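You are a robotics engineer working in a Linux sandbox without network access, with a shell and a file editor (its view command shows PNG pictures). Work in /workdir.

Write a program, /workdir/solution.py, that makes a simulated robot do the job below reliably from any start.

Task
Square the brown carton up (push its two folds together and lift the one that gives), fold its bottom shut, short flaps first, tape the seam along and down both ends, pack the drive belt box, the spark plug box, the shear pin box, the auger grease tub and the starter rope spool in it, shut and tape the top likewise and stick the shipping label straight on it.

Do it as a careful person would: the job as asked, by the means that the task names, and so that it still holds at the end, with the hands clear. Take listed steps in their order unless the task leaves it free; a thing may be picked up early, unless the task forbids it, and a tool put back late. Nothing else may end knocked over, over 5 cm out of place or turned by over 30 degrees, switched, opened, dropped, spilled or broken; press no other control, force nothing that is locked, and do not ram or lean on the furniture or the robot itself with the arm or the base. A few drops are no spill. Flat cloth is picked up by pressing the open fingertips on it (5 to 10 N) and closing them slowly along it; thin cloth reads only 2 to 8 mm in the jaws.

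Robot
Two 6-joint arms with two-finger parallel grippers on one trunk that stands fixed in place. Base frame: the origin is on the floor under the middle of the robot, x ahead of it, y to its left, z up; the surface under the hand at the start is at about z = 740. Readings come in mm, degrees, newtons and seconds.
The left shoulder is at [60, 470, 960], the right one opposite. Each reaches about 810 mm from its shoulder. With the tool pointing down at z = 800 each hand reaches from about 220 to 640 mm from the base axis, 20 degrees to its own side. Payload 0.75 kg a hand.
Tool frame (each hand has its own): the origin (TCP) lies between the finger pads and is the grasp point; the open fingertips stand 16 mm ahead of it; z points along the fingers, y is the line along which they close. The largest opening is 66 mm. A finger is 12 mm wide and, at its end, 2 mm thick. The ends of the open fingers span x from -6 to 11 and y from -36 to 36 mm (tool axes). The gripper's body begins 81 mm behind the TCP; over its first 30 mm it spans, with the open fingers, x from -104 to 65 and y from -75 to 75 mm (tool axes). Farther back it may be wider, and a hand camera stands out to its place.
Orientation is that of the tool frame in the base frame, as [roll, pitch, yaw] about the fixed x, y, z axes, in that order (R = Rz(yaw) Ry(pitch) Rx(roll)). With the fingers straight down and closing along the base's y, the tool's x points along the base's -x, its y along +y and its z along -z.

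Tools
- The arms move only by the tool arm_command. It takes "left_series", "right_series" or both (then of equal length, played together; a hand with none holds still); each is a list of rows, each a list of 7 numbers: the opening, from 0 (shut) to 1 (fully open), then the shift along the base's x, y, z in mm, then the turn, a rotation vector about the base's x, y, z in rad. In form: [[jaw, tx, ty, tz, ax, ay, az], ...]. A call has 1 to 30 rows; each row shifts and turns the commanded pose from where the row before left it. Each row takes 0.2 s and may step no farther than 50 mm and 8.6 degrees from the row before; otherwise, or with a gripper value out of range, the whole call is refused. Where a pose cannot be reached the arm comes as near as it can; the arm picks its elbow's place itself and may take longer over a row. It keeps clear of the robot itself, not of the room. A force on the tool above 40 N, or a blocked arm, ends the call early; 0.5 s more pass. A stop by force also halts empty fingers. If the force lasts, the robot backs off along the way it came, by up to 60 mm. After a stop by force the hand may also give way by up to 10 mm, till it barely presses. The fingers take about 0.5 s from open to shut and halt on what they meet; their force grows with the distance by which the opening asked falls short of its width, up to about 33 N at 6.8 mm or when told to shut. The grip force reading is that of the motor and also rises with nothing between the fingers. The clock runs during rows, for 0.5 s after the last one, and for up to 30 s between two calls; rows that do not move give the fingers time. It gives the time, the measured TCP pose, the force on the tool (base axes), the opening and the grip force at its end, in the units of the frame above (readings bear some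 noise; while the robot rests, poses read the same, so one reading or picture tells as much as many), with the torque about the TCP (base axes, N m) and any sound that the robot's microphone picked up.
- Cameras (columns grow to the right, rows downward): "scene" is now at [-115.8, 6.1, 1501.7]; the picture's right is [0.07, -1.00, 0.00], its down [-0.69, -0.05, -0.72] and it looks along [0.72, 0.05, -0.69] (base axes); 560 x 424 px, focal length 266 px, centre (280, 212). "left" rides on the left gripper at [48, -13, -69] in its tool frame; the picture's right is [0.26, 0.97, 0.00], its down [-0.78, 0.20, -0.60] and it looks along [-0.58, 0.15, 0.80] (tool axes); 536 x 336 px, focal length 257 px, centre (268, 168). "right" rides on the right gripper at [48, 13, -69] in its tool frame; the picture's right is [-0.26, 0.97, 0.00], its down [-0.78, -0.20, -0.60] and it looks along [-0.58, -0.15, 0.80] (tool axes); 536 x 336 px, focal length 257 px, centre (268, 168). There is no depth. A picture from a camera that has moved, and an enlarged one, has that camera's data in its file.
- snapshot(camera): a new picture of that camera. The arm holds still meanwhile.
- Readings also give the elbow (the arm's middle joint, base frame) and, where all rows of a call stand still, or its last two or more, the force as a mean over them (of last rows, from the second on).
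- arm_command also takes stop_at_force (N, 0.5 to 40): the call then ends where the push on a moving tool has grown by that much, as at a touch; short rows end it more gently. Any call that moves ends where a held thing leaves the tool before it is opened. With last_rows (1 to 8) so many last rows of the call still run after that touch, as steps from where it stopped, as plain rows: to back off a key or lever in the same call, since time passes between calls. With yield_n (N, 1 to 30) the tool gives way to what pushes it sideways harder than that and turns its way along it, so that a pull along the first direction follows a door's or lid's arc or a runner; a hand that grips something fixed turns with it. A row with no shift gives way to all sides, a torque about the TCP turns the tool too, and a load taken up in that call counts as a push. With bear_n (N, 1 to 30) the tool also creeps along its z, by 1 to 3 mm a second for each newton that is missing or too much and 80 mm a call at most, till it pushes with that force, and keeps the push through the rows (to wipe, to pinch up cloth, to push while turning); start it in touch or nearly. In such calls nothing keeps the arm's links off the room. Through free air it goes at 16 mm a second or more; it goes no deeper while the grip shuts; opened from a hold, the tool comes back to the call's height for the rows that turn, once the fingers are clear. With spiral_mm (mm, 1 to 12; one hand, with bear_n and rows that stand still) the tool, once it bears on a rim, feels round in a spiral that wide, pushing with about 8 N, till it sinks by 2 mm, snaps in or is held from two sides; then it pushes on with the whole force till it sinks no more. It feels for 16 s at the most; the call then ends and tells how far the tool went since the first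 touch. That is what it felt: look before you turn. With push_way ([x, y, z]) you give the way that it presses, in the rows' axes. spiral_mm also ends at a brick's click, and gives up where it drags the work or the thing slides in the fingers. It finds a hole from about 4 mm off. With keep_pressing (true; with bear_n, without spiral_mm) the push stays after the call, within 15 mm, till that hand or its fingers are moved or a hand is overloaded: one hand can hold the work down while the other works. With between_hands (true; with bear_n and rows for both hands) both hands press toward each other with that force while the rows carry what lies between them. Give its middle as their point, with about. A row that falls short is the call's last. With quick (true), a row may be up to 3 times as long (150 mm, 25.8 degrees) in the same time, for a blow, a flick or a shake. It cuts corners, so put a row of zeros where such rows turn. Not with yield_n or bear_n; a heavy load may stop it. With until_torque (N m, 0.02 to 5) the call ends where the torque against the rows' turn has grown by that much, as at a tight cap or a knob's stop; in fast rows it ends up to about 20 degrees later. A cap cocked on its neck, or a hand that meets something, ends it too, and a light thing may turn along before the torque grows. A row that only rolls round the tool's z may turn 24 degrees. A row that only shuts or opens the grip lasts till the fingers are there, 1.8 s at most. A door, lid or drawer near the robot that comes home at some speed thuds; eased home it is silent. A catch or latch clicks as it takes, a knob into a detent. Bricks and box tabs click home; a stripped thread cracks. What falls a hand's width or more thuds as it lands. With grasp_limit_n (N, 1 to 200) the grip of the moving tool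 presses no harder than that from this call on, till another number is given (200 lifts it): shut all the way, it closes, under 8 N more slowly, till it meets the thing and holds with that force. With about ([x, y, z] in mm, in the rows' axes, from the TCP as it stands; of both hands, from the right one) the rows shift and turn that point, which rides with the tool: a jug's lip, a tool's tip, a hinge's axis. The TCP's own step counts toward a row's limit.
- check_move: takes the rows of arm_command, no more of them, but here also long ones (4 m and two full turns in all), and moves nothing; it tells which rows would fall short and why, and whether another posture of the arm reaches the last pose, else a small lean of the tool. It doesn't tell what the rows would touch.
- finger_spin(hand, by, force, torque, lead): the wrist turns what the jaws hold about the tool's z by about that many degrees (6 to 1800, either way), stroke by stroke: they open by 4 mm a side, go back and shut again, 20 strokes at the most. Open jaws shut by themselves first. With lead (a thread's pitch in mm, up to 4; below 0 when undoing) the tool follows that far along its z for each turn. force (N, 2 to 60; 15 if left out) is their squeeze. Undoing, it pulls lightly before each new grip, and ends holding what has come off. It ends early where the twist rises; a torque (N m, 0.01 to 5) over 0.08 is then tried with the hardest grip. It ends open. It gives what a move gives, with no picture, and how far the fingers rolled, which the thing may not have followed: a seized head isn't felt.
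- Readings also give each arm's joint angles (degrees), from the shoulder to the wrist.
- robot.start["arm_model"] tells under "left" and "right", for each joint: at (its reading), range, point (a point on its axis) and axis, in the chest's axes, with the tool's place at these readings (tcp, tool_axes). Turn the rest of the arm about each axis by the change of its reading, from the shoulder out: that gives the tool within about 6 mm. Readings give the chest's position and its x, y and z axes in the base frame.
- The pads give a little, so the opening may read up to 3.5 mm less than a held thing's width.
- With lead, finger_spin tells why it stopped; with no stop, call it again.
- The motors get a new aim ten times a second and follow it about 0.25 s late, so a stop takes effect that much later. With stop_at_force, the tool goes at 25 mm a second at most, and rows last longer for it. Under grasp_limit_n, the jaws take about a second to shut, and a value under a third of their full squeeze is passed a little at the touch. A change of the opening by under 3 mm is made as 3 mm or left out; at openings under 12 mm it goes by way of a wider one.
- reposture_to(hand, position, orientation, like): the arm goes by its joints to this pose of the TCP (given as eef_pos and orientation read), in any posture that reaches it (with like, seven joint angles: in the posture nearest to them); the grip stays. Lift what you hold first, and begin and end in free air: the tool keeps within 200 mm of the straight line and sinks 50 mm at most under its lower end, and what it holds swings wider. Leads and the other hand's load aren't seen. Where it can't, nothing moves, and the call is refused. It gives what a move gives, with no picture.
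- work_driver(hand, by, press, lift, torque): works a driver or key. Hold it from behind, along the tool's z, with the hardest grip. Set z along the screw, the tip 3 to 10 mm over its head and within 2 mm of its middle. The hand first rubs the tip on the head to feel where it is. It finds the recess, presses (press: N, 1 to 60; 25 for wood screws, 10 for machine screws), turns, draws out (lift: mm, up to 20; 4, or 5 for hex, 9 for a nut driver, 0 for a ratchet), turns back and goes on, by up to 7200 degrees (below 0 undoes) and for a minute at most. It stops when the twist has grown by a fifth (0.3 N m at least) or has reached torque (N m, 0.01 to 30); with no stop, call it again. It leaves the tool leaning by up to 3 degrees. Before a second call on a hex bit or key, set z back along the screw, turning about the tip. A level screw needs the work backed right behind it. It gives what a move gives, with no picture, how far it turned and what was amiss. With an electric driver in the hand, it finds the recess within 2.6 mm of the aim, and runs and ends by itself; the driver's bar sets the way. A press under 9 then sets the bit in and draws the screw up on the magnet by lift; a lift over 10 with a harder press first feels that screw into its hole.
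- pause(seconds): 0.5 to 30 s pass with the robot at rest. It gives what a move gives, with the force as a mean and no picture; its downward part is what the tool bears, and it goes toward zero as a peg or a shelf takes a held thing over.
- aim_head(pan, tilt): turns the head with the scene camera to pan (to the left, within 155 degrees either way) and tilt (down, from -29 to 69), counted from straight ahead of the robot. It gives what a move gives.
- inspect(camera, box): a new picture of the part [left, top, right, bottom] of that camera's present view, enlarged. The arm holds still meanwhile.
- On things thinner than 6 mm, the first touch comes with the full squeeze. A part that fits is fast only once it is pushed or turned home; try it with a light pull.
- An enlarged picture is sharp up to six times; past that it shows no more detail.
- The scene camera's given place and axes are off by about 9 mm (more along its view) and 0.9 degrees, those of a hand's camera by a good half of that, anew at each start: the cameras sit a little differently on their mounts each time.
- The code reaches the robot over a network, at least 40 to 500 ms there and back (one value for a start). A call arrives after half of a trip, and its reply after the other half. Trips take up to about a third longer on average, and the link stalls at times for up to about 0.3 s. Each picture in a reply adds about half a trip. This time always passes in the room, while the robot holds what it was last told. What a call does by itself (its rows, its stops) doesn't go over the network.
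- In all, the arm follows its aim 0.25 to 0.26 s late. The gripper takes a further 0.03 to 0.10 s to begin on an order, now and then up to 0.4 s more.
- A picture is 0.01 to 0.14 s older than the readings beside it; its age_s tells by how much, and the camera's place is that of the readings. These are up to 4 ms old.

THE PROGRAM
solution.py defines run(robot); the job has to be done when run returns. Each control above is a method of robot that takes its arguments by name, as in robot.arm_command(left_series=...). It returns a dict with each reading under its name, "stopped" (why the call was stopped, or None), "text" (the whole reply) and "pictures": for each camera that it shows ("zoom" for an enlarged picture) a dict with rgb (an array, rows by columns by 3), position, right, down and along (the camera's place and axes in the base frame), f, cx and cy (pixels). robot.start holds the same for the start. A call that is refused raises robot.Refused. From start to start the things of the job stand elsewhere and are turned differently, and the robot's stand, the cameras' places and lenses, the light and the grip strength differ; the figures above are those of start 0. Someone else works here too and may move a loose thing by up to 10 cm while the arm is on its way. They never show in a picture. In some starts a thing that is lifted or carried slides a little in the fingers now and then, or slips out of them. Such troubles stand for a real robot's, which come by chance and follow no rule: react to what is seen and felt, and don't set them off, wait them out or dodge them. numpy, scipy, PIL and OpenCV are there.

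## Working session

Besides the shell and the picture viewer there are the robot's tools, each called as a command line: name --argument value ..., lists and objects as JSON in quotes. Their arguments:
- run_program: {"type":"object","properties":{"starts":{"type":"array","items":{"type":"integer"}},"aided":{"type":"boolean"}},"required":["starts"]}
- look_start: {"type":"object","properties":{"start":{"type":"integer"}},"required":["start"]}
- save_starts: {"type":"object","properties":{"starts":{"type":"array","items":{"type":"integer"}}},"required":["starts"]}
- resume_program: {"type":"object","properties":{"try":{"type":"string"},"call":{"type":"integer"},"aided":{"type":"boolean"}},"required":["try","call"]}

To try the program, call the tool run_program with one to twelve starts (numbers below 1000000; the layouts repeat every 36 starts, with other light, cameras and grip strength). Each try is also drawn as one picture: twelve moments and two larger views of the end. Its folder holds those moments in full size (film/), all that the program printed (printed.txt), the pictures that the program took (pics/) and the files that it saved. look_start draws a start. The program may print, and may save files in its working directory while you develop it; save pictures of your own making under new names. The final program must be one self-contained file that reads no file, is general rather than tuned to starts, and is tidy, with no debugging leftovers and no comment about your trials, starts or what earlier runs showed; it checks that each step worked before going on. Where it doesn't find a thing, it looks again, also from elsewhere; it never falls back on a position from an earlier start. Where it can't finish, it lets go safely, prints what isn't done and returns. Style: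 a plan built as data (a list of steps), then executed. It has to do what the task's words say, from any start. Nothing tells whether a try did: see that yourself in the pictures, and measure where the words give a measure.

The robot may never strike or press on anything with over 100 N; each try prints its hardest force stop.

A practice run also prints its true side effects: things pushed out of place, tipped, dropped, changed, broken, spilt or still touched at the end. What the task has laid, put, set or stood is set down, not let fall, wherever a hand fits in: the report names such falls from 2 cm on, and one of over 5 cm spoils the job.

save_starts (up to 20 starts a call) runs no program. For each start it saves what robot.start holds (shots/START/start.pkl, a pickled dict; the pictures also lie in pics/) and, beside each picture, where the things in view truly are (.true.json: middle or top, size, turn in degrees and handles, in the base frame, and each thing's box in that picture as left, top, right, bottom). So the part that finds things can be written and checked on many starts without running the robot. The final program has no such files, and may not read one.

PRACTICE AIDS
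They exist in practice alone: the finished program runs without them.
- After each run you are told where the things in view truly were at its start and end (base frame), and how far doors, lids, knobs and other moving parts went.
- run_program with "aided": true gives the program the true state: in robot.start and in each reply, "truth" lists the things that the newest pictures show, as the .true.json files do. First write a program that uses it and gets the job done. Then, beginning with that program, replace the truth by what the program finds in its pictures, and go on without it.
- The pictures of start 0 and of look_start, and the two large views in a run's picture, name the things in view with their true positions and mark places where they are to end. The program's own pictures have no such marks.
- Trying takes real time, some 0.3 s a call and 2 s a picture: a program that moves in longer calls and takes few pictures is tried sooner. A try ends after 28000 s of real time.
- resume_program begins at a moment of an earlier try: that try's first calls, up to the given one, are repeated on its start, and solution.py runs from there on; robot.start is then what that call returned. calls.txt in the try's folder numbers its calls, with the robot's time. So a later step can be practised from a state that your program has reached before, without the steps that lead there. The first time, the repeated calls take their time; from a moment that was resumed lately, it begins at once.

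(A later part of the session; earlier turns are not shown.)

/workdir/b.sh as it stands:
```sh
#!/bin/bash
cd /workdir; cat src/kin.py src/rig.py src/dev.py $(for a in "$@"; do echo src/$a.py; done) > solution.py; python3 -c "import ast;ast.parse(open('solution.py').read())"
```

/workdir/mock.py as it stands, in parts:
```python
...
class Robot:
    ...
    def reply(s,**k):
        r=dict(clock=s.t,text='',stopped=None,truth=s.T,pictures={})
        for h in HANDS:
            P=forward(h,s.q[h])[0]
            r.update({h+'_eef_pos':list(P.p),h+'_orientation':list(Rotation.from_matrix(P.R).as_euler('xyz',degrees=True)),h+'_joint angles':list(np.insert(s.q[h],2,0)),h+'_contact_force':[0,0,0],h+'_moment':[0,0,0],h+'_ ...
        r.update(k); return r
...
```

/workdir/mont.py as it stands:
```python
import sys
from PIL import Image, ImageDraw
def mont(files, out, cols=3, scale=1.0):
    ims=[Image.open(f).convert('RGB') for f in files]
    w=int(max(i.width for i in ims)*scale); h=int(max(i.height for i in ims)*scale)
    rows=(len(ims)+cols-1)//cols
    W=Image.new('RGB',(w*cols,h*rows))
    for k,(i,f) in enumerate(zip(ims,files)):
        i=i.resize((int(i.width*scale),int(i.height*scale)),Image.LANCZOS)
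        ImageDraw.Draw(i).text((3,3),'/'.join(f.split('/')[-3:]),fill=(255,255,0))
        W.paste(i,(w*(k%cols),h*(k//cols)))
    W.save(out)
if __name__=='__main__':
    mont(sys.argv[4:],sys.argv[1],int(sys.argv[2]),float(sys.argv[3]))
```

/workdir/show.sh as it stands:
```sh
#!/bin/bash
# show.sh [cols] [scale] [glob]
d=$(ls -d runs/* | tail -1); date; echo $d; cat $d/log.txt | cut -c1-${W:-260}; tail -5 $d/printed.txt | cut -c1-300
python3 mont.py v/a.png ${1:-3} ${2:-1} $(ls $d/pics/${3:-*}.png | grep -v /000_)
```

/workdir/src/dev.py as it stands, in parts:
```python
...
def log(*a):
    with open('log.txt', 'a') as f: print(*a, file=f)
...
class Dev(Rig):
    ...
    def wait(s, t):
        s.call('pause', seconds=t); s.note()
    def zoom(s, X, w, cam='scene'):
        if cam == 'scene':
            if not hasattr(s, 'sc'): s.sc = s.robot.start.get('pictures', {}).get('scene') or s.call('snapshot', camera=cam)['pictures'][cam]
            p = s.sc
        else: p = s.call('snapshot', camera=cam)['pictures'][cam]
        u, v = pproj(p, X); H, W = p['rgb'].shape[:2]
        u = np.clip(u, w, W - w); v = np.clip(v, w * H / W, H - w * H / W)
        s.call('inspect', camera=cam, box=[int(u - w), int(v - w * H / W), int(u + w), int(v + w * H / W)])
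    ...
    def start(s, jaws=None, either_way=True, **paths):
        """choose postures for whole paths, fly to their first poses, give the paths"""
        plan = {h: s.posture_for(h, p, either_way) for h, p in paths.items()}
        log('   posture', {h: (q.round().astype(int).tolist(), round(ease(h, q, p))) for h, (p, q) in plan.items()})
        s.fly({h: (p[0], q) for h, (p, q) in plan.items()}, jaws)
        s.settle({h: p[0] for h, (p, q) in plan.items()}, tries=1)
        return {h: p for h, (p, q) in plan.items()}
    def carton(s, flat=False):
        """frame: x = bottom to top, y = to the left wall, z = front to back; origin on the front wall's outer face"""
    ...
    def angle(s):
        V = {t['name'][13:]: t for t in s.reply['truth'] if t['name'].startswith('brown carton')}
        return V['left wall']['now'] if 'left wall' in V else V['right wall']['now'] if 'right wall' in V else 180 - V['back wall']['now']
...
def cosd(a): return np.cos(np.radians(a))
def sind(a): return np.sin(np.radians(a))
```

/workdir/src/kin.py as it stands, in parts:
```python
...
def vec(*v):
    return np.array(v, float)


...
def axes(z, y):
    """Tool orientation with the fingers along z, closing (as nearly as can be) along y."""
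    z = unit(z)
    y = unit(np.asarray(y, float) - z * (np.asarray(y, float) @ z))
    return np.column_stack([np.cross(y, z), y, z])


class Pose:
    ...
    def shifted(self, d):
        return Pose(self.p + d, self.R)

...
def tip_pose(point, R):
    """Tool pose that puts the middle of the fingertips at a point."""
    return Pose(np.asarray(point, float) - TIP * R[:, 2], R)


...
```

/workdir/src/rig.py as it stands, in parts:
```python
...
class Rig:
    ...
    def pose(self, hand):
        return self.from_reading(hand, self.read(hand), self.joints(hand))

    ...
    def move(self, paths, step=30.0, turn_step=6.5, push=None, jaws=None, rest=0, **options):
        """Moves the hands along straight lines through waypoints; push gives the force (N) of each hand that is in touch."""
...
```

```bash
cd /workdir && ./show.sh 3 0.9
```

```text
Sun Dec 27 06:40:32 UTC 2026
runs/028_start11
#0 t0 start ||  car 453 62 742 y-85 t0
#1 t1 start
   posture {'left': ([40, 44, 85, -118, -34, 19], 26), 'right': ([53, 26, 106, -15, 41, -31], 33)}
#3 t9 above |l 443 24 800 e 1 2 -2 F 0 0 -2 w0 |r 350 -145 812 e -4 -3 0 F 4 4 -2 w50
#4 t10 above |l 441 22 799 e 0 0 -3 F 1 0 -3 w0 |r 354 -142 812 e 0 -1 0 F 4 4 -2 w50
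#5 t12 down |l 445 -3 768 e 2 0 4 F -5 4 3 w0 |r 353 -142 765 e -1 -1 1 F 1 1 3 w50
#6 t13 down |l 442 -2 761 e -1 1 -3 F 10 -9 20 w0 |r 352 -143 762 e -2 -2 -1 F -2 0 3 w50
#7 t15 in |r 364 -143 763 e -1 -2 1 F -7 -4 3 w51
#8 t16 arc |r 365 -142 773 e -1 -2 -3 F -5 -3 -6 w52 || BBF=-7 car 452 63 742 y-85 t0
#9 t17 arc |r 367 -142 784 e -2 -2 -5 F -6 -2 -8 w51 || BBF=-15 car 452 63 742 y-85 t0
#10 t18 arc |r 371 -142 794 e -4 -2 -7 F -9 -5 -7 w52 || BBF=-24 car 452 63 742 y-85 t0
#11 t19 arc |r 379 -141 806 e -3 -2 -5 F -10 -4 -3 w52 || BBF=-34 car 452 63 742 y-85 t0
#12 t20 arc |r 390 -140 817 e -2 -1 -4 F -10 -4 0 w52 || BBF=-46 car 452 64 742 y-84 t0
#13 t21 arc |r 404 -138 828 e -1 -1 -1 F -10 -7 2 w51 || BBF=-60 car 452 64 742 y-84 t0
#14 t23 arc |r 423 -135 834 e -1 1 -3 F -10 -5 1 w51 || BBF=-75 car 452 64 742 y-84 t0
#15 t24 arc |r 426 -134 820 e -1 1 -2 F -8 -3 2 w51
#17 t26 pinch |r 419 -135 817 e 1 1 -3 F 2 4 -2 w34 || BBF=-75 car 451 64 742 y-84 t0
#18 t27 pinch |r 411 -135 815 e 1 2 -3 F 1 6 -2 w16 || BBF=-76 car 451 64 742 y-84 t0
#19 t28 pinch |r 406 -136 814 e 2 2 -3 F 3 6 1 w3
#20 t29 pinch |r 405 -136 814 e 1 2 -3 F 4 8 0 w3
#22 t31 left up |l 440 2 763 e -3 1 -7 F -1 0 -2 w0 || BBF=-74 car 454 65 744 y-85 t1
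#23 t32 left up |l 451 129 851 e 4 -3 9 F 6 -4 -4 w0 || BBF=-74 car 456 64 744 y-85 t1
#24 t34 flap up |r 419 -135 817 e 0 1 -1 F -5 -3 1 w3 || BBF=-85 car 460 62 744 y-86 t1
   posture {'left': ([66, 24, 108, -45, 46, 12], 16)}
#26 t37 left in |l 329 112 843 e -1 -1 -1 F 2 -5 -3 w0 || BBF=-85 car 461 62 744 y-86 t1
#27 t39 left in |l 352 -10 766 e 1 4 -3 F -2 8 2 w0
#28 t40 press |l 355 -16 763 e 2 -1 6 F -4 11 8 w0 || BBF=-86 car 462 60 742 y-86 t0
#29 t41 press |l 354 -16 762 e 1 -2 5 F 2 -3 30 w0 || BBF=-86 LW=2 car 462 60 742 y-86 t0
#31 t43 open |r 421 -133 842 e 2 1 -2 F -1 -2 -5 w3 || BBF=-86 LW=12 car 462 60 742 y-86 t0
#32 t44 open |r 421 -126 869 e 3 2 -1 F 7 6 -2 w3 || BBF=-87 LW=23 car 462 60 742 y-86 t0
#33 t46 open |r 421 -115 892 e 4 2 -1 F 0 -2 -4 w3 || BBF=-87 LW=32 car 462 60 742 y-86 t0
#34 t47 open |r 420 -92 923 e 4 2 -1 F 1 -2 -3 w3 || BBF=-87 LW=47 car 462 60 742 y-86 t0
#35 t49 open |r 416 -60 946 e 3 3 -1 F 1 -3 -3 w3 || BBF=-87 LW=63 car 462 60 742 y-86 t1
#36 t50 open |r 415 -25 960 e 4 3 -3 F -3 -7 -1 w3 || BBF=-87 LW=78 car 462 60 742 y-86 t0
#37 t52 open |r 412 12 962 e 5 1 -5 F -2 -8 0 w3 || BBF=-87 LW=93 car 462 60 742 y-86 t1
#39 t53 left out |r 410 14 962 e 2 3 -5 F 4 2 17 w4 || BBF=-87 RW=94 car 462 60 743 y-86 t1
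#40 t55 left out |l 350 -14 763 e -1 0 -3 F -1 3 -1 w0
#41 t58 left out |l 278 243 893 e -1 -6 9 F 1 -5 -1 w0 || BBF=-87 LW=94 RW=94 car 462 60 743 y-86 t1
#42 t59 over |r 406 42 958 e 1 5 -7 F -3 -4 7 w4 || BBF=-88 LW=105 RW=105 car 462 60 743 y-86 t2
#43 t60 over |r 404 66 949 e 0 4 -9 F -3 -3 7 w4 || BBF=-88 LW=114 RW=114 car 461 60 744 y-86 t2
#44 t62 over |r 400 86 922 e -1 0 -25 F -6 -7 2 w3 || BBF=-89 LW=133 RW=133 car 452 38 742 y-86 t0
#45 t63 over |r 405 104 919 e 5 -2 -13 F -6 -11 10 w3 || BBF=-90 LW=135 RW=135 car 454 51 742 y-88 t0
#47 t65 back |r 407 77 935 e 4 3 -19 F 6 9 2 w3 || BBF=-89 LW=127 RW=127 car 454 41 743 y-87 t1
#48 t66 back |r 407 40 953 e 2 4 -12 F 6 7 4 w3 || BBF=-90 LW=112 RW=112 car 454 40 742 y-86 t0
#49 t67 back |r 408 15 960 e 0 5 -8 F 6 6 5 w3 || BBF=-90 LW=102 RW=102 car 454 40 742 y-86 t0
#50 t69 back |r 412 14 961 e 4 3 -6 F 0 0 -1 w60 || BBF=-55 LW=95 RW=95 car 469 48 743 y-87 t1
#51 t75 back || BBF=-54 LW=92 RW=92 car 470 50 743 y-87 t1
```

View /workdir/v/a.png

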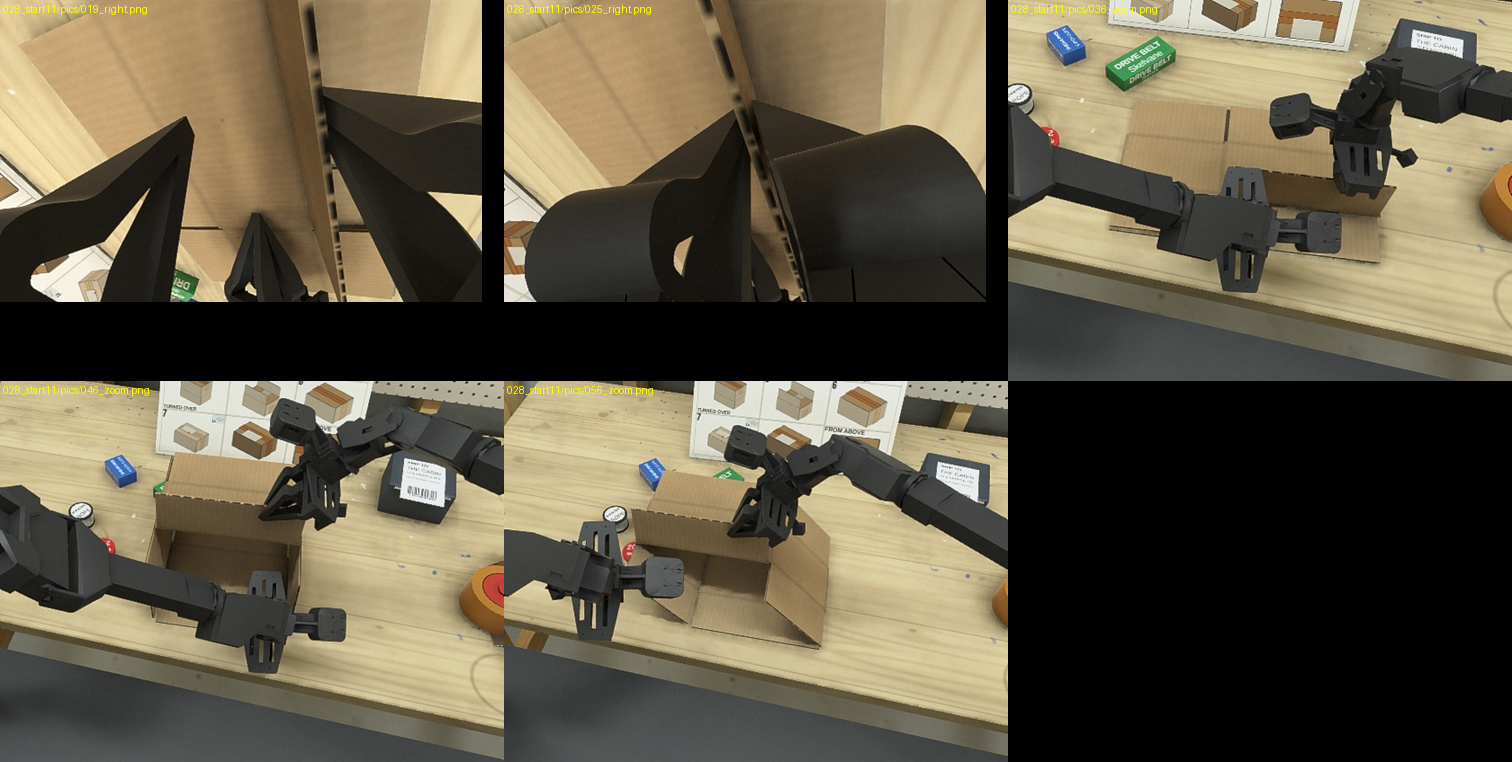

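```bash
cd /workdir && cat > src/e8.py <<'E'
def run(robot):
    b = Dev(robot); b.wait(30); b.wait(30)
    b.move({}, jaws={'right': 66}, rest=3)
    b.move({'right': b.pose('right').shifted(vec(0, -50, 50))})
    for t in (1, 5, 20): b.wait(t)
E
./b.sh e8
```

```text
(no output)
```

resume_program --try "028_start11" --call 37 --aided true

```text
start 11: the program ran to its end; ended at 144 s after 7 calls; force stops 0; side effects: spares front bottom is still touched; picture: runs/029_start11/film.png
truly, at the start (base frame, mm): brown carton middle [453.0, 62.0, 742.0], turned -85.0 degrees; drive belt box middle [654.0, 187.0, 753.0], turned -36.0 degrees; brown carton inside top [409.0, 59.0, 818.0], turned -85.0 degrees; spark plug box middle [360.0, 354.0, 752.0], turned -71.0 degrees; shear pin box middle [666.0, 321.0, 754.0], turned 45.0 degrees; auger grease tub middle [438.0, 287.0, 758.0], turned 108.0 degrees; starter rope spool middle [523.0, 357.0, 755.0], turned -30.0 degrees; shipping label middle [703.0, -266.0, 815.0], turned -95.0 degrees; brown carton back bottom flap middle [376.0, -94.0, 751.0], turned to 0.0 degrees (shut 90.0, open 0.0); brown carton back wall middle [465.0, -87.0, 751.0], turned to 178.0 degrees (shut 90.0, open 0.0); brown carton front bottom flap middle [365.0, 55.0, 742.0], turned to 0.0 degrees (shut 90.0, open 0.0); brown carton left bottom flap middle [366.0, 91.0, 748.0], turned to 0.0 degrees (shut 90.0, open 0.0); brown carton left wall middle [450.0, 97.0, 748.0], turned to 2.0 degrees (shut 90.0, open 0.0); brown carton back top flap middle [554.0, -80.0, 751.0], turned to 0.0 degrees (shut 90.0, open 0.0); brown carton left top flap middle [535.0, 104.0, 748.0], turned to 0.0 degrees (shut 90.0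, open 0.0); brown carton front top flap middle [542.0, 69.0, 742.0], turned to 0.0 degrees (shut 90.0, open 0.0)
truly, at the end (base frame, mm): brown carton middle [461.0, 61.0, 742.0], turned -86.0 degrees; drive belt box middle [654.0, 187.0, 753.0], turned -36.0 degrees; brown carton inside top [417.0, 58.0, 818.0], turned -86.0 degrees; spark plug box middle [360.0, 354.0, 752.0], turned -71.0 degrees; shear pin box middle [666.0, 321.0, 754.0], turned 45.0 degrees; auger grease tub middle [438.0, 287.0, 758.0], turned 108.0 degrees; starter rope spool middle [523.0, 357.0, 755.0], turned -30.0 degrees; shipping label middle [703.0, -266.0, 815.0], turned -95.0 degrees; brown carton front bottom flap middle [372.0, 55.0, 742.0], turned to -0.1 degrees (shut 90.0, open 0.0); brown carton right bottom flap middle [388.0, -108.0, 796.0], turned to -0.0 degrees (shut 90.0, open 0.0); brown carton back bottom flap middle [393.0, -49.0, 882.0], turned to -50.2 degrees (shut 90.0, open 0.0); brown carton left bottom flap middle [372.0, 114.0, 799.0], turned to 0.0 degrees (shut 90.0, open 0.0); brown carton back wall middle [468.0, -44.0, 853.0], turned to 134.4 degrees (shut 90.0, open 0.0); brown carton right wall middle [472.0, -103.0, 796.0], turned to 45.6 degrees (shut 90.0, open 0.0); brown carton left wall middle [457.0, 120.0, 799.0], turned to 45.6 degrees (shut 90.0, open 0.0); brown carton back top flap middle [557.0, -38.0, 853.0], turned to -0.3 degrees (shut 90.0, open 0.0)
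truly, parts that move: brown carton back bottom flap turns from 90 (shut) to 0 (open) degrees: 0 at the start, -87.3 to 0.5 on the way, -50.2 at the end; brown carton back wall turns from 90 (shut) to 0 (open) degrees: 178 at the start, 85.1 to 178 on the way, 134.4 at the end; brown carton front bottom flap turns from 90 (shut) to 0 (open) degrees: 0 at the start, -1 to 0.6 on the way, -0.1 at the end; brown carton left bottom flap turns from 90 (shut) to 0 (open) degrees: 0 at the start, 0 to 0 on the way, 0 at the end; brown carton left wall turns from 90 (shut) to 0 (open) degrees: 2 at the start, 2 to 94.9 on the way, 45.6 at the end; brown carton back top flap turns from 90 (shut) to 0 (open) degrees: 0 at the start, -0.4 to 0 on the way, -0.3 at the end; brown carton left top flap turns from 90 (shut) to 0 (open) degrees: 0 at the start, -0.4 to 0 on the way, -0.3 at the end; brown carton front top flap turns from 90 (shut) to 0 (open) degrees: 0 at the start, 0 to 0.8 on the way, 0.7 at the end
```

```bash
cd /workdir && cat $(ls -d runs/* | tail -1)/log.txt
```

```text
#0 t52 start || BBF=-87 LW=93 car 462 60 742 y-86 t1
#1 t82 start || BBF=-87 LW=95 car 462 61 742 y-86 t1
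#2 t113 start || BBF=-87 LW=95 car 461 61 742 y-86 t1
#3 t115 start |r 407 20 963 e -4 3 0 F 1 1 1 w66 || BBF=-58 LW=81 car 461 61 742 y-86 t0
#4 t116 start |r 409 -27 1005 e 2 3 -8 F 6 5 0 w66 || BBF=-50 LW=46 car 461 61 742 y-86 t0
#5 t118 start
#6 t124 start
#7 t144 start
```

```bash
cd /workdir && cat > src/e8.py <<'E'
def run(robot):
    b = Dev(robot)
    p = b.pose('right')
    b.move({'right': [p.shifted(vec(-20, 0, 0)), p.shifted(vec(-30, -25, 40))]})
    for t in (1, 10): b.wait(t)
    b.zoom(vec(420, 50, 820), 110)
E
./b.sh e8
```

```text
(no output)
```

resume_program --try "028_start11" --call 50 --aided true

```text
start 11: the program ran to its end; ended at 83 s after 5 calls; force stops 0; side effects: none; picture: runs/030_start11/film.png
truly, at the start (base frame, mm): brown carton middle [453.0, 62.0, 742.0], turned -85.0 degrees; drive belt box middle [654.0, 187.0, 753.0], turned -36.0 degrees; brown carton inside top [409.0, 59.0, 818.0], turned -85.0 degrees; spark plug box middle [360.0, 354.0, 752.0], turned -71.0 degrees; shear pin box middle [666.0, 321.0, 754.0], turned 45.0 degrees; auger grease tub middle [438.0, 287.0, 758.0], turned 108.0 degrees; starter rope spool middle [523.0, 357.0, 755.0], turned -30.0 degrees; shipping label middle [703.0, -266.0, 815.0], turned -95.0 degrees; brown carton back bottom flap middle [376.0, -94.0, 751.0], turned to 0.0 degrees (shut 90.0, open 0.0); brown carton back wall middle [465.0, -87.0, 751.0], turned to 178.0 degrees (shut 90.0, open 0.0); brown carton front bottom flap middle [365.0, 55.0, 742.0], turned to 0.0 degrees (shut 90.0, open 0.0); brown carton left bottom flap middle [366.0, 91.0, 748.0], turned to 0.0 degrees (shut 90.0, open 0.0); brown carton left wall middle [450.0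, 97.0, 748.0], turned to 2.0 degrees (shut 90.0, open 0.0); brown carton back top flap middle [554.0, -80.0, 751.0], turned to 0.0 degrees (shut 90.0, open 0.0); brown carton left top flap middle [535.0, 104.0, 748.0], turned to 0.0 degrees (shut 90.0, open 0.0); brown carton front top flap middle [542.0, 69.0, 742.0], turned to 0.0 degrees (shut 90.0, open 0.0)
truly, at the end (base frame, mm): brown carton middle [469.0, 49.0, 742.0], turned -87.0 degrees; drive belt box middle [654.0, 187.0, 753.0], turned -36.0 degrees; brown carton inside top [425.0, 46.0, 818.0], turned -87.0 degrees; spark plug box middle [360.0, 354.0, 752.0], turned -71.0 degrees; shear pin box middle [666.0, 321.0, 754.0], turned 45.0 degrees; auger grease tub middle [438.0, 287.0, 758.0], turned 108.0 degrees; starter rope spool middle [523.0, 357.0, 755.0], turned -30.0 degrees; shipping label middle [703.0, -266.0, 815.0], turned -95.0 degrees; brown carton back bottom flap middle [396.0, 23.0, 924.0], turned to -51.9 degrees (shut 90.0, open 0.0); brown carton back wall middle [470.0, 27.0, 894.0], turned to 98.4 degrees (shut 90.0, open 0.0); brown carton left bottom flap middle [379.0, 145.0, 818.0], turned to 0.0 degrees (shut 90.0, open 0.0); brown carton right bottom flap middle [390.0, -78.0, 817.0], turned to -0.0 degrees (shut 90.0, open 0.0); brown carton back top flap middle [559.0, 31.0, 894.0], turned to -0.3 degrees (shut 90.0, open 0.0); brown carton right wall middle [475.0, -74.0, 818.0], turned to 81.6 degrees (shut 90.0, open 0.0); brown carton left wall middle [464.0, 149.0, 818.0], turned to 81.6 degrees (shut 90.0, open 0.0); brown carton right top flap middle [560.0, -69.0, 818.0], turned to 0.7 degrees (shut 90.0, open 0.0)
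truly, parts that move: brown carton back bottom flap turns from 90 (shut) to 0 (open) degrees: 0 at the start, -90.5 to 0 on the way, -51.9 at the end; brown carton back wall turns from 90 (shut) to 0 (open) degrees: 178 at the start, 45 to 178 on the way, 98.4 at the end; brown carton front bottom flap turns from 90 (shut) to 0 (open) degrees: 0 at the start, 0 to 2.2 on the way, 1.2 at the end; brown carton left bottom flap turns from 90 (shut) to 0 (open) degrees: 0 at the start, 0 to 0 on the way, 0 at the end; brown carton left wall turns from 90 (shut) to 0 (open) degrees: 2 at the start, 2 to 135 on the way, 81.6 at the end; brown carton back top flap turns from 90 (shut) to 0 (open) degrees: 0 at the start, -0.3 to 0 on the way, -0.3 at the end; brown carton left top flap turns from 90 (shut) to 0 (open) degrees: 0 at the start, -0.4 to 0 on the way, -0.4 at the end; brown carton front top flap turns from 90 (shut) to 0 (open) degrees: 0 at the start, 0 to 0.8 on the way, 0.8 at the end
```

```bash
cd /workdir && cat $(ls -d runs/* | tail -1)/log.txt
```

```text
#0 t69 start || BBF=-55 LW=95 RW=95 car 469 48 743 y-87 t1
#1 t70 start |r 384 -9 1013 e 2 2 12 F 5 6 0 w60 || BBF=-52 LW=82 RW=82 car 469 49 742 y-87 t0
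#2 t72 start
#3 t82 start
```

```bash
cd /workdir && cat > src/e8.py <<'E'
def run(robot):
    b = Dev(robot); b.wait(0.5)
    C = b.carton(); n, u = C.R[:, 0], C.R[:, 1]
    P = lambda f, s, z: C @ vec(f, s, z)
    la, ld = (8, 38) if C.p[1] > 50 else (25, 38)
    RL = axes(-u * sind(la) - Z * cosd(la), u); RR = axes(u * sind(ld) - Z * cosd(ld), u)
    A = lambda s, z: tip_pose(P(0, s, z), RL)
    D = lambda s, z: tip_pose(P(0, s, z), RR)
    b.tag = f'above {la} {ld}'
    b.start(jaws={'left': 0, 'right': 0}, either_way=False, left=[A(126, 40)], right=[D(-276, 40)])
    b.tag = 'down'
    b.move({'left': A(126, 0), 'right': D(-276, 0)}, step=12)
    b.move({}, push={'left': -4 * Z, 'right': -4 * Z}, rest=2)
    b.tag = 'in'
    b.move({'left': b.pose('left').shifted(-14 * u), 'right': b.pose('right').shifted(16 * u)}, step=6, push={'left': -3 * Z - 8 * u, 'right': -1 * Z + 8 * u})
    L, R = b.pose('left'), b.pose('right')
    for F, z in ((12, 8), (12, 25), (18, 25), (23, 25), (27, 25), (30, 25), (33, 25), (33, 45)):
        b.tag = f'F{F} z{z}'
        b.move({'left': L, 'right': R.shifted(z * Z + u * z * z / 740)}, step=6, rest=2, push={'left': -F * u - (1 + F * z / 370) * Z, 'right': F * u + F * z / 370 * Z})
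        if b.angle() > 8 or b.reply['stopped']: break
    b.zoom(P(0, -70, 30), 90)
E
./b.sh e8; python3 mock.py 22; python3 mock.py 7
```

```text
time 21 tags 11
time 20 tags 11
```

run_program --starts '[22,7]' --aided true

```text
start 22: the program ran to its end; ended at 21 s after 15 calls; force stops 0; side effects: spares right is still touched; spares left is still touched; picture: runs/031_start22/film.png
truly, at the start (base frame, mm): drive belt box middle [562.0, 139.0, 753.0], turned -174.0 degrees; brown carton inside top [325.0, 70.0, 818.0], turned -90.0 degrees; spark plug box middle [374.0, 417.0, 752.0], turned 113.0 degrees; shear pin box middle [587.0, 270.0, 754.0], turned -155.0 degrees; auger grease tub middle [540.0, 34.0, 758.0], turned -16.0 degrees; starter rope spool middle [289.0, 379.0, 755.0], turned -103.0 degrees; shipping label middle [515.0, -275.0, 815.0], turned -90.0 degrees; brown carton back bottom flap middle [281.0, -80.0, 751.0], turned to 0.0 degrees (shut 90.0, open 0.0); brown carton back wall middle [370.0, -80.0, 751.0], turned to 178.0 degrees (shut 90.0, open 0.0); brown carton front bottom flap middle [281.0, 70.0, 742.0], turned to 0.0 degrees (shut 90.0, open 0.0); brown carton left bottom flap middle [285.0, 105.0, 748.0], turned to 0.0 degrees (shut 90.0, open 0.0); brown carton back top flap middle [459.0, -80.0, 751.0], turned to 0.0 degrees (shut 90.0, open 0.0); brown carton left wall middle [370.0, 105.0, 748.0], turned to 2.0 degrees (shut 90.0, open 0.0); brown carton front top flap middle [459.0, 70.0, 742.0], turned to 0.0 degrees (shut 90.0, open 0.0); brown carton left top flap middle [455.0, 105.0, 748.0], turned to 0.0 degrees (shut 90.0, open 0.0); label feeder middle [541.0, -275.0,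 777.0], turned -90.0 degrees
truly, at the end (base frame, mm): drive belt box middle [564.0, 139.0, 753.0], turned -174.0 degrees; brown carton inside top [333.0, 82.0, 833.0], turned -89.0 degrees; spark plug box middle [374.0, 417.0, 752.0], turned 113.0 degrees; shear pin box middle [587.0, 270.0, 754.0], turned -155.0 degrees; auger grease tub middle [540.0, 34.0, 758.0], turned -16.0 degrees; starter rope spool middle [289.0, 379.0, 755.0], turned -103.0 degrees; shipping label middle [515.0, -275.0, 815.0], turned -90.0 degrees; brown carton left wall middle [379.0, 107.0, 760.0], turned to 2.0 degrees (shut 90.0, open 0.0); brown carton right wall middle [381.0, -111.0, 786.0], turned to 2.0 degrees (shut 90.0, open 0.0); brown carton left top flap middle [463.0, 109.0, 762.0], turned to 0.0 degrees (shut 90.0, open 0.0); brown carton left bottom flap middle [294.0, 106.0, 758.0], turned to -0.1 degrees (shut 90.0, open 0.0); brown carton back wall middle [381.0, -76.0, 788.0], turned to 178.0 degrees (shut 90.0, open 0.0); brown carton front top flap middle [468.0, 73.0, 760.0], turned to 0.0 degrees (shut 90.0, open 0.0); brown carton front bottom flap middle [290.0, 70.0, 757.0], turned to 0.5 degrees (shut 90.0, open 0.0); brown carton back top flap middle [469.0, -74.0, 790.0], turned to 0.0 degrees (shut 90.0, open 0.0); brown carton back bottom flap middle [292.0, -77.0, 786.0], turned to 0.0 degrees (shut 90.0, open 0.0)
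truly, parts that move: brown carton back bottom flap turns from 90 (shut) to 0 (open) degrees: 0 at the start, 0 to 0 on the way, 0 at the end; brown carton back wall turns from 90 (shut) to 0 (open) degrees: 178 at the start, 178 to 178 on the way, 178 at the end; brown carton front bottom flap turns from 90 (shut) to 0 (open) degrees: 0 at the start, 0 to 0.5 on the way, 0.5 at the end; brown carton left bottom flap turns from 90 (shut) to 0 (open) degrees: 0 at the start, -0.1 to 0 on the way, -0.1 at the end; brown carton back top flap turns from 90 (shut) to 0 (open) degrees: 0 at the start, 0 to 0 on the way, 0 at the end; brown carton left wall turns from 90 (shut) to 0 (open) degrees: 2 at the start, 2 to 2 on the way, 2 at the end; brown carton front top flap turns from 90 (shut) to 0 (open) degrees: 0 at the start, 0 to 0 on the way, 0 at the end; brown carton left top flap turns from 90 (shut) to 0 (open) degrees: 0 at the start, 0 to 0 on the way, 0 at the end

start 7: the program ran to its end; ended at 19 s after 13 calls; force stops 0; side effects: spares is still touched; spares right is still touched; spares left is still touched; picture: runs/031_start7/film.png
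truly, at the start (base frame, mm): brown carton middle [361.0, -49.0, 742.0], turned -94.0 degrees; drive belt box middle [575.0, -54.0, 753.0], turned -91.0 degrees; brown carton inside top [317.0, -46.0, 818.0], turned -94.0 degrees; spark plug box middle [276.0, 212.0, 752.0], turned 24.0 degrees; shear pin box middle [568.0, 87.0, 754.0], turned -40.0 degrees; auger grease tub middle [379.0, 324.0, 758.0], turned 127.0 degrees; starter rope spool middle [500.0, 297.0, 755.0], turned 39.0 degrees; shipping label middle [517.0, -362.0, 815.0], turned -72.0 degrees; brown carton back wall middle [351.0, -199.0, 751.0], turned to 178.0 degrees (shut 90.0, open 0.0); brown carton left wall middle [363.0, -14.0, 748.0], turned to 2.0 degrees (shut 90.0, open 0.0); brown carton front bottom flap middle [272.0, -43.0, 742.0], turned to 0.0 degrees (shut 90.0, open 0.0); brown carton back bottom flap middle [262.0, -193.0, 751.0], turned to 0.0 degrees (shut 90.0, open 0.0); brown carton left bottom flap middle [279.0, -8.0, 748.0], turned to 0.0 degrees (shut 90.0, open 0.0); brown carton front top flap middle [450.0, -55.0, 742.0], turned to 0.0 degrees (shut 90.0, open 0.0); brown carton back top flap middle [439.0, -205.0, 751.0], turned to 0.0 degrees (shut 90.0, open 0.0); brown carton left top flap middle [448.0, -20.0, 748.0], turned to 0.0 degrees (shut 90.0, open 0.0)
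truly, at the end (base frame, mm): brown carton middle [365.0, -48.0, 743.0], turned -94.0 degrees; drive belt box middle [575.0, -54.0, 753.0], turned -91.0 degrees; brown carton inside top [320.0, -46.0, 819.0], turned -94.0 degrees; spark plug box middle [276.0, 212.0, 752.0], turned 24.0 degrees; shear pin box middle [568.0, 87.0, 754.0], turned -40.0 degrees; auger grease tub middle [379.0, 324.0, 758.0], turned 127.0 degrees; starter rope spool middle [500.0, 297.0, 755.0], turned 39.0 degrees; shipping label middle [517.0, -362.0, 815.0], turned -72.0 degrees; brown carton left wall middle [368.0, -11.0, 764.0], turned to 12.8 degrees (shut 90.0, open 0.0); brown carton right wall middle [353.0, -232.0, 758.0], turned to 12.8 degrees (shut 90.0, open 0.0); brown carton left top flap middle [452.0, -17.0, 764.0], turned to 0.0 degrees (shut 90.0, open 0.0); brown carton left bottom flap middle [283.0, -6.0, 763.0], turned to 0.0 degrees (shut 90.0, open 0.0); brown carton back wall middle [356.0, -195.0, 779.0], turned to 167.2 degrees (shut 90.0, open 0.0); brown carton right bottom flap middle [268.0, -226.0, 758.0], turned to -0.0 degrees (shut 90.0, open 0.0); brown carton front top flap middle [454.0, -54.0, 743.0], turned to 0.0 degrees (shut 90.0, open 0.0); brown carton front bottom flap middle [277.0, -43.0, 743.0], turned to 0.5 degrees (shut 90.0, open 0.0)
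truly, parts that move: brown carton back wall turns from 90 (shut) to 0 (open) degrees: 178 at the start, 167.2 to 178 on the way, 167.2 at the end; brown carton left wall turns from 90 (shut) to 0 (open) degrees: 2 at the start, 2 to 12.8 on the way, 12.8 at the end; brown carton front bottom flap turns from 90 (shut) to 0 (open) degrees: 0 at the start, 0 to 0.5 on the way, 0.5 at the end; brown carton back bottom flap turns from 90 (shut) to 0 (open) degrees: 0 at the start, 0 to 0 on the way, 0 at the end; brown carton left bottom flap turns from 90 (shut) to 0 (open) degrees: 0 at the start, 0 to 0 on the way, 0 at the end; brown carton front top flap turns from 90 (shut) to 0 (open) degrees: 0 at the start, 0 to 0 on the way, 0 at the end; brown carton back top flap turns from 90 (shut) to 0 (open) degrees: 0 at the start, 0 to 0 on the way, 0 at the end; brown carton left top flap turns from 90 (shut) to 0 (open) degrees: 0 at the start, 0 to 0 on the way, 0 at the end
```

```bash
cd /workdir && cat > showm.sh <<'E'
#!/bin/bash
# showm.sh [cols] [scale] [glob]: all starts of the last run
n=$(ls -d runs/* | tail -1 | cut -c6-8); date
for d in runs/${n}_*; do echo $d; cut -c1-${W:-240} $d/log.txt | ${F:-cat}; tail -3 $d/printed.txt | cut -c1-200; done
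python3 mont.py v/a.png ${1:-3} ${2:-1} $(ls runs/${n}_*/pics/${3:-*}.png | grep -v /000_)
E
chmod +x showm.sh; ./showm.sh 2 1
```

```text
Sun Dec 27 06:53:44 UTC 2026
runs/031_start22
#0 t0 start || 
#1 t1 start
   posture {'left': ([38, 25, 110, 10, 41, 31], 33), 'right': ([23, 25, 124, 70, 37, -37], 29)}
#2 t4 above 8 38 |l 365 201 796 e -5 3 -1 F 0 0 1 w0 |r 366 -217 796 e -4 -1 3 F 3 2 -3 w0
#3 t5 above 8 38 |l 370 199 795 e 0 0 -2 F -3 2 1 w0 |r 369 -218 792 e -1 -2 -1 F -3 -2 2 w0
#4 t7 down |l 368 200 757 e -2 2 0 F -1 1 2 w0 |r 370 -216 753 e 0 0 0 F -4 -3 3 w0
#5 t8 down |l 368 200 754 e 0 0 -3 F 2 -2 6 w0 |r 368 -216 751 e -1 -1 -2 F 2 2 5 w0
#6 t9 in |l 369 184 754 e 1 -3 0 F -6 12 7 w0 |r 369 -200 751 e 0 1 0 F -5 -11 6 w0
#7 t11 F12 z8 |l 373 182 755 e 4 -1 1 F -3 17 -1 w0 |r 371 -201 757 e 2 -1 -2 F -1 -14 -4 w0
#8 t12 F12 z25 |l 374 182 755 e 5 -2 1 F -2 15 -1 w0 |r 373 -200 775 e 4 -2 -1 F 4 -13 -4 w0
#9 t14 F18 z25 |l 374 182 755 e 5 -2 2 F -4 22 -3 w0 |r 374 -200 776 e 5 -1 0 F 0 -20 -2 w0
#10 t15 F23 z25 |l 375 182 755 e 6 -2 2 F 0 26 -3 w0 |r 375 -200 778 e 6 -1 2 F -2 -27 -1 w0
#11 t16 F27 z25 |l 375 182 756 e 6 -2 2 F -2 30 -3 w0 |r 376 -200 778 e 7 -1 2 F 1 -29 -1 w0
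#12 t17 F30 z25 |l 376 182 756 e 7 -2 2 F -4 32 -3 w0 |r 376 -199 778 e 7 -1 2 F 0 -30 -1 w0
#13 t19 F33 z25 |l 376 182 756 e 7 -2 2 F -4 37 -3 w0 |r 377 -199 779 e 8 0 3 F 0 -35 -2 w0
#14 t20 F33 z45 |l 376 182 756 e 8 -2 2 F 1 31 -1 w0 |r 380 -197 803 e 11 0 7 F 1 -30 0 w0
runs/031_start7
#0 t0 start ||  car 361 -49 742 y-94 t0
#1 t1 start
   posture {'left': ([44, 33, 99, 34, 36, 14], 28), 'right': ([3, 19, 138, 68, 41, -53], 33)}
#2 t4 above 25 38 |l 367 87 793 e -3 3 -2 F 1 -1 2 w0 |r 336 -335 798 e -5 -1 5 F 3 0 -4 w0
#3 t5 above 25 38 |l 369 84 795 e -1 0 0 F -5 4 1 w0 |r 341 -334 792 e 0 0 -1 F -4 -2 3 w0
#4 t7 down |l 372 83 757 e 2 0 2 F -2 3 4 w0 |r 341 -334 753 e 0 0 0 F -3 1 3 w0
#5 t8 down |l 372 83 757 e 0 0 0 F 2 -3 13 w0 |r 340 -335 751 e -1 -1 -2 F -1 1 8 w0
#6 t10 in |l 374 72 757 e 3 3 0 F -5 17 12 w0 |r 341 -317 751 e 0 2 0 F -5 -7 8 w0 ||  car 362 -45 742 y-94 t0
#7 t11 F12 z8 |l 375 70 757 e 1 -1 0 F 0 13 -1 w0 |r 342 -317 757 e 1 -1 -2 F 1 -13 -4 w0 ||  car 363 -47 743 y-94 t1
#8 t13 F12 z25 |l 376 70 757 e 2 -2 0 F 1 12 0 w0 |r 342 -317 775 e 1 -1 -1 F 3 -10 -5 w0 ||  car 363 -47 749 y-94 t4
#9 t14 F18 z25 |l 376 70 758 e 2 -2 1 F 0 20 -2 w0 |r 343 -317 776 e 2 -1 0 F -3 -18 -3 w0 ||  car 364 -47 749 y-94 t4
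#10 t16 F23 z25 |l 376 70 758 e 2 -2 1 F -2 26 -1 w0 |r 344 -317 777 e 3 -1 1 F -2 -24 -3 w0 ||  car 364 -47 750 y-94 t4
#11 t17 F27 z25 |l 377 69 759 e 3 -2 2 F 0 26 -1 w0 |r 345 -317 778 e 4 -1 1 F -2 -23 -2 w0 || LW=5 car 365 -47 748 y-94 t3
#12 t18 F30 z25 |l 377 68 759 e 3 -3 2 F -1 30 1 w0 |r 345 -316 779 e 4 0 2 F -2 -26 -2 w0 || LW=13 car 365 -48 743 y-94 t1
```

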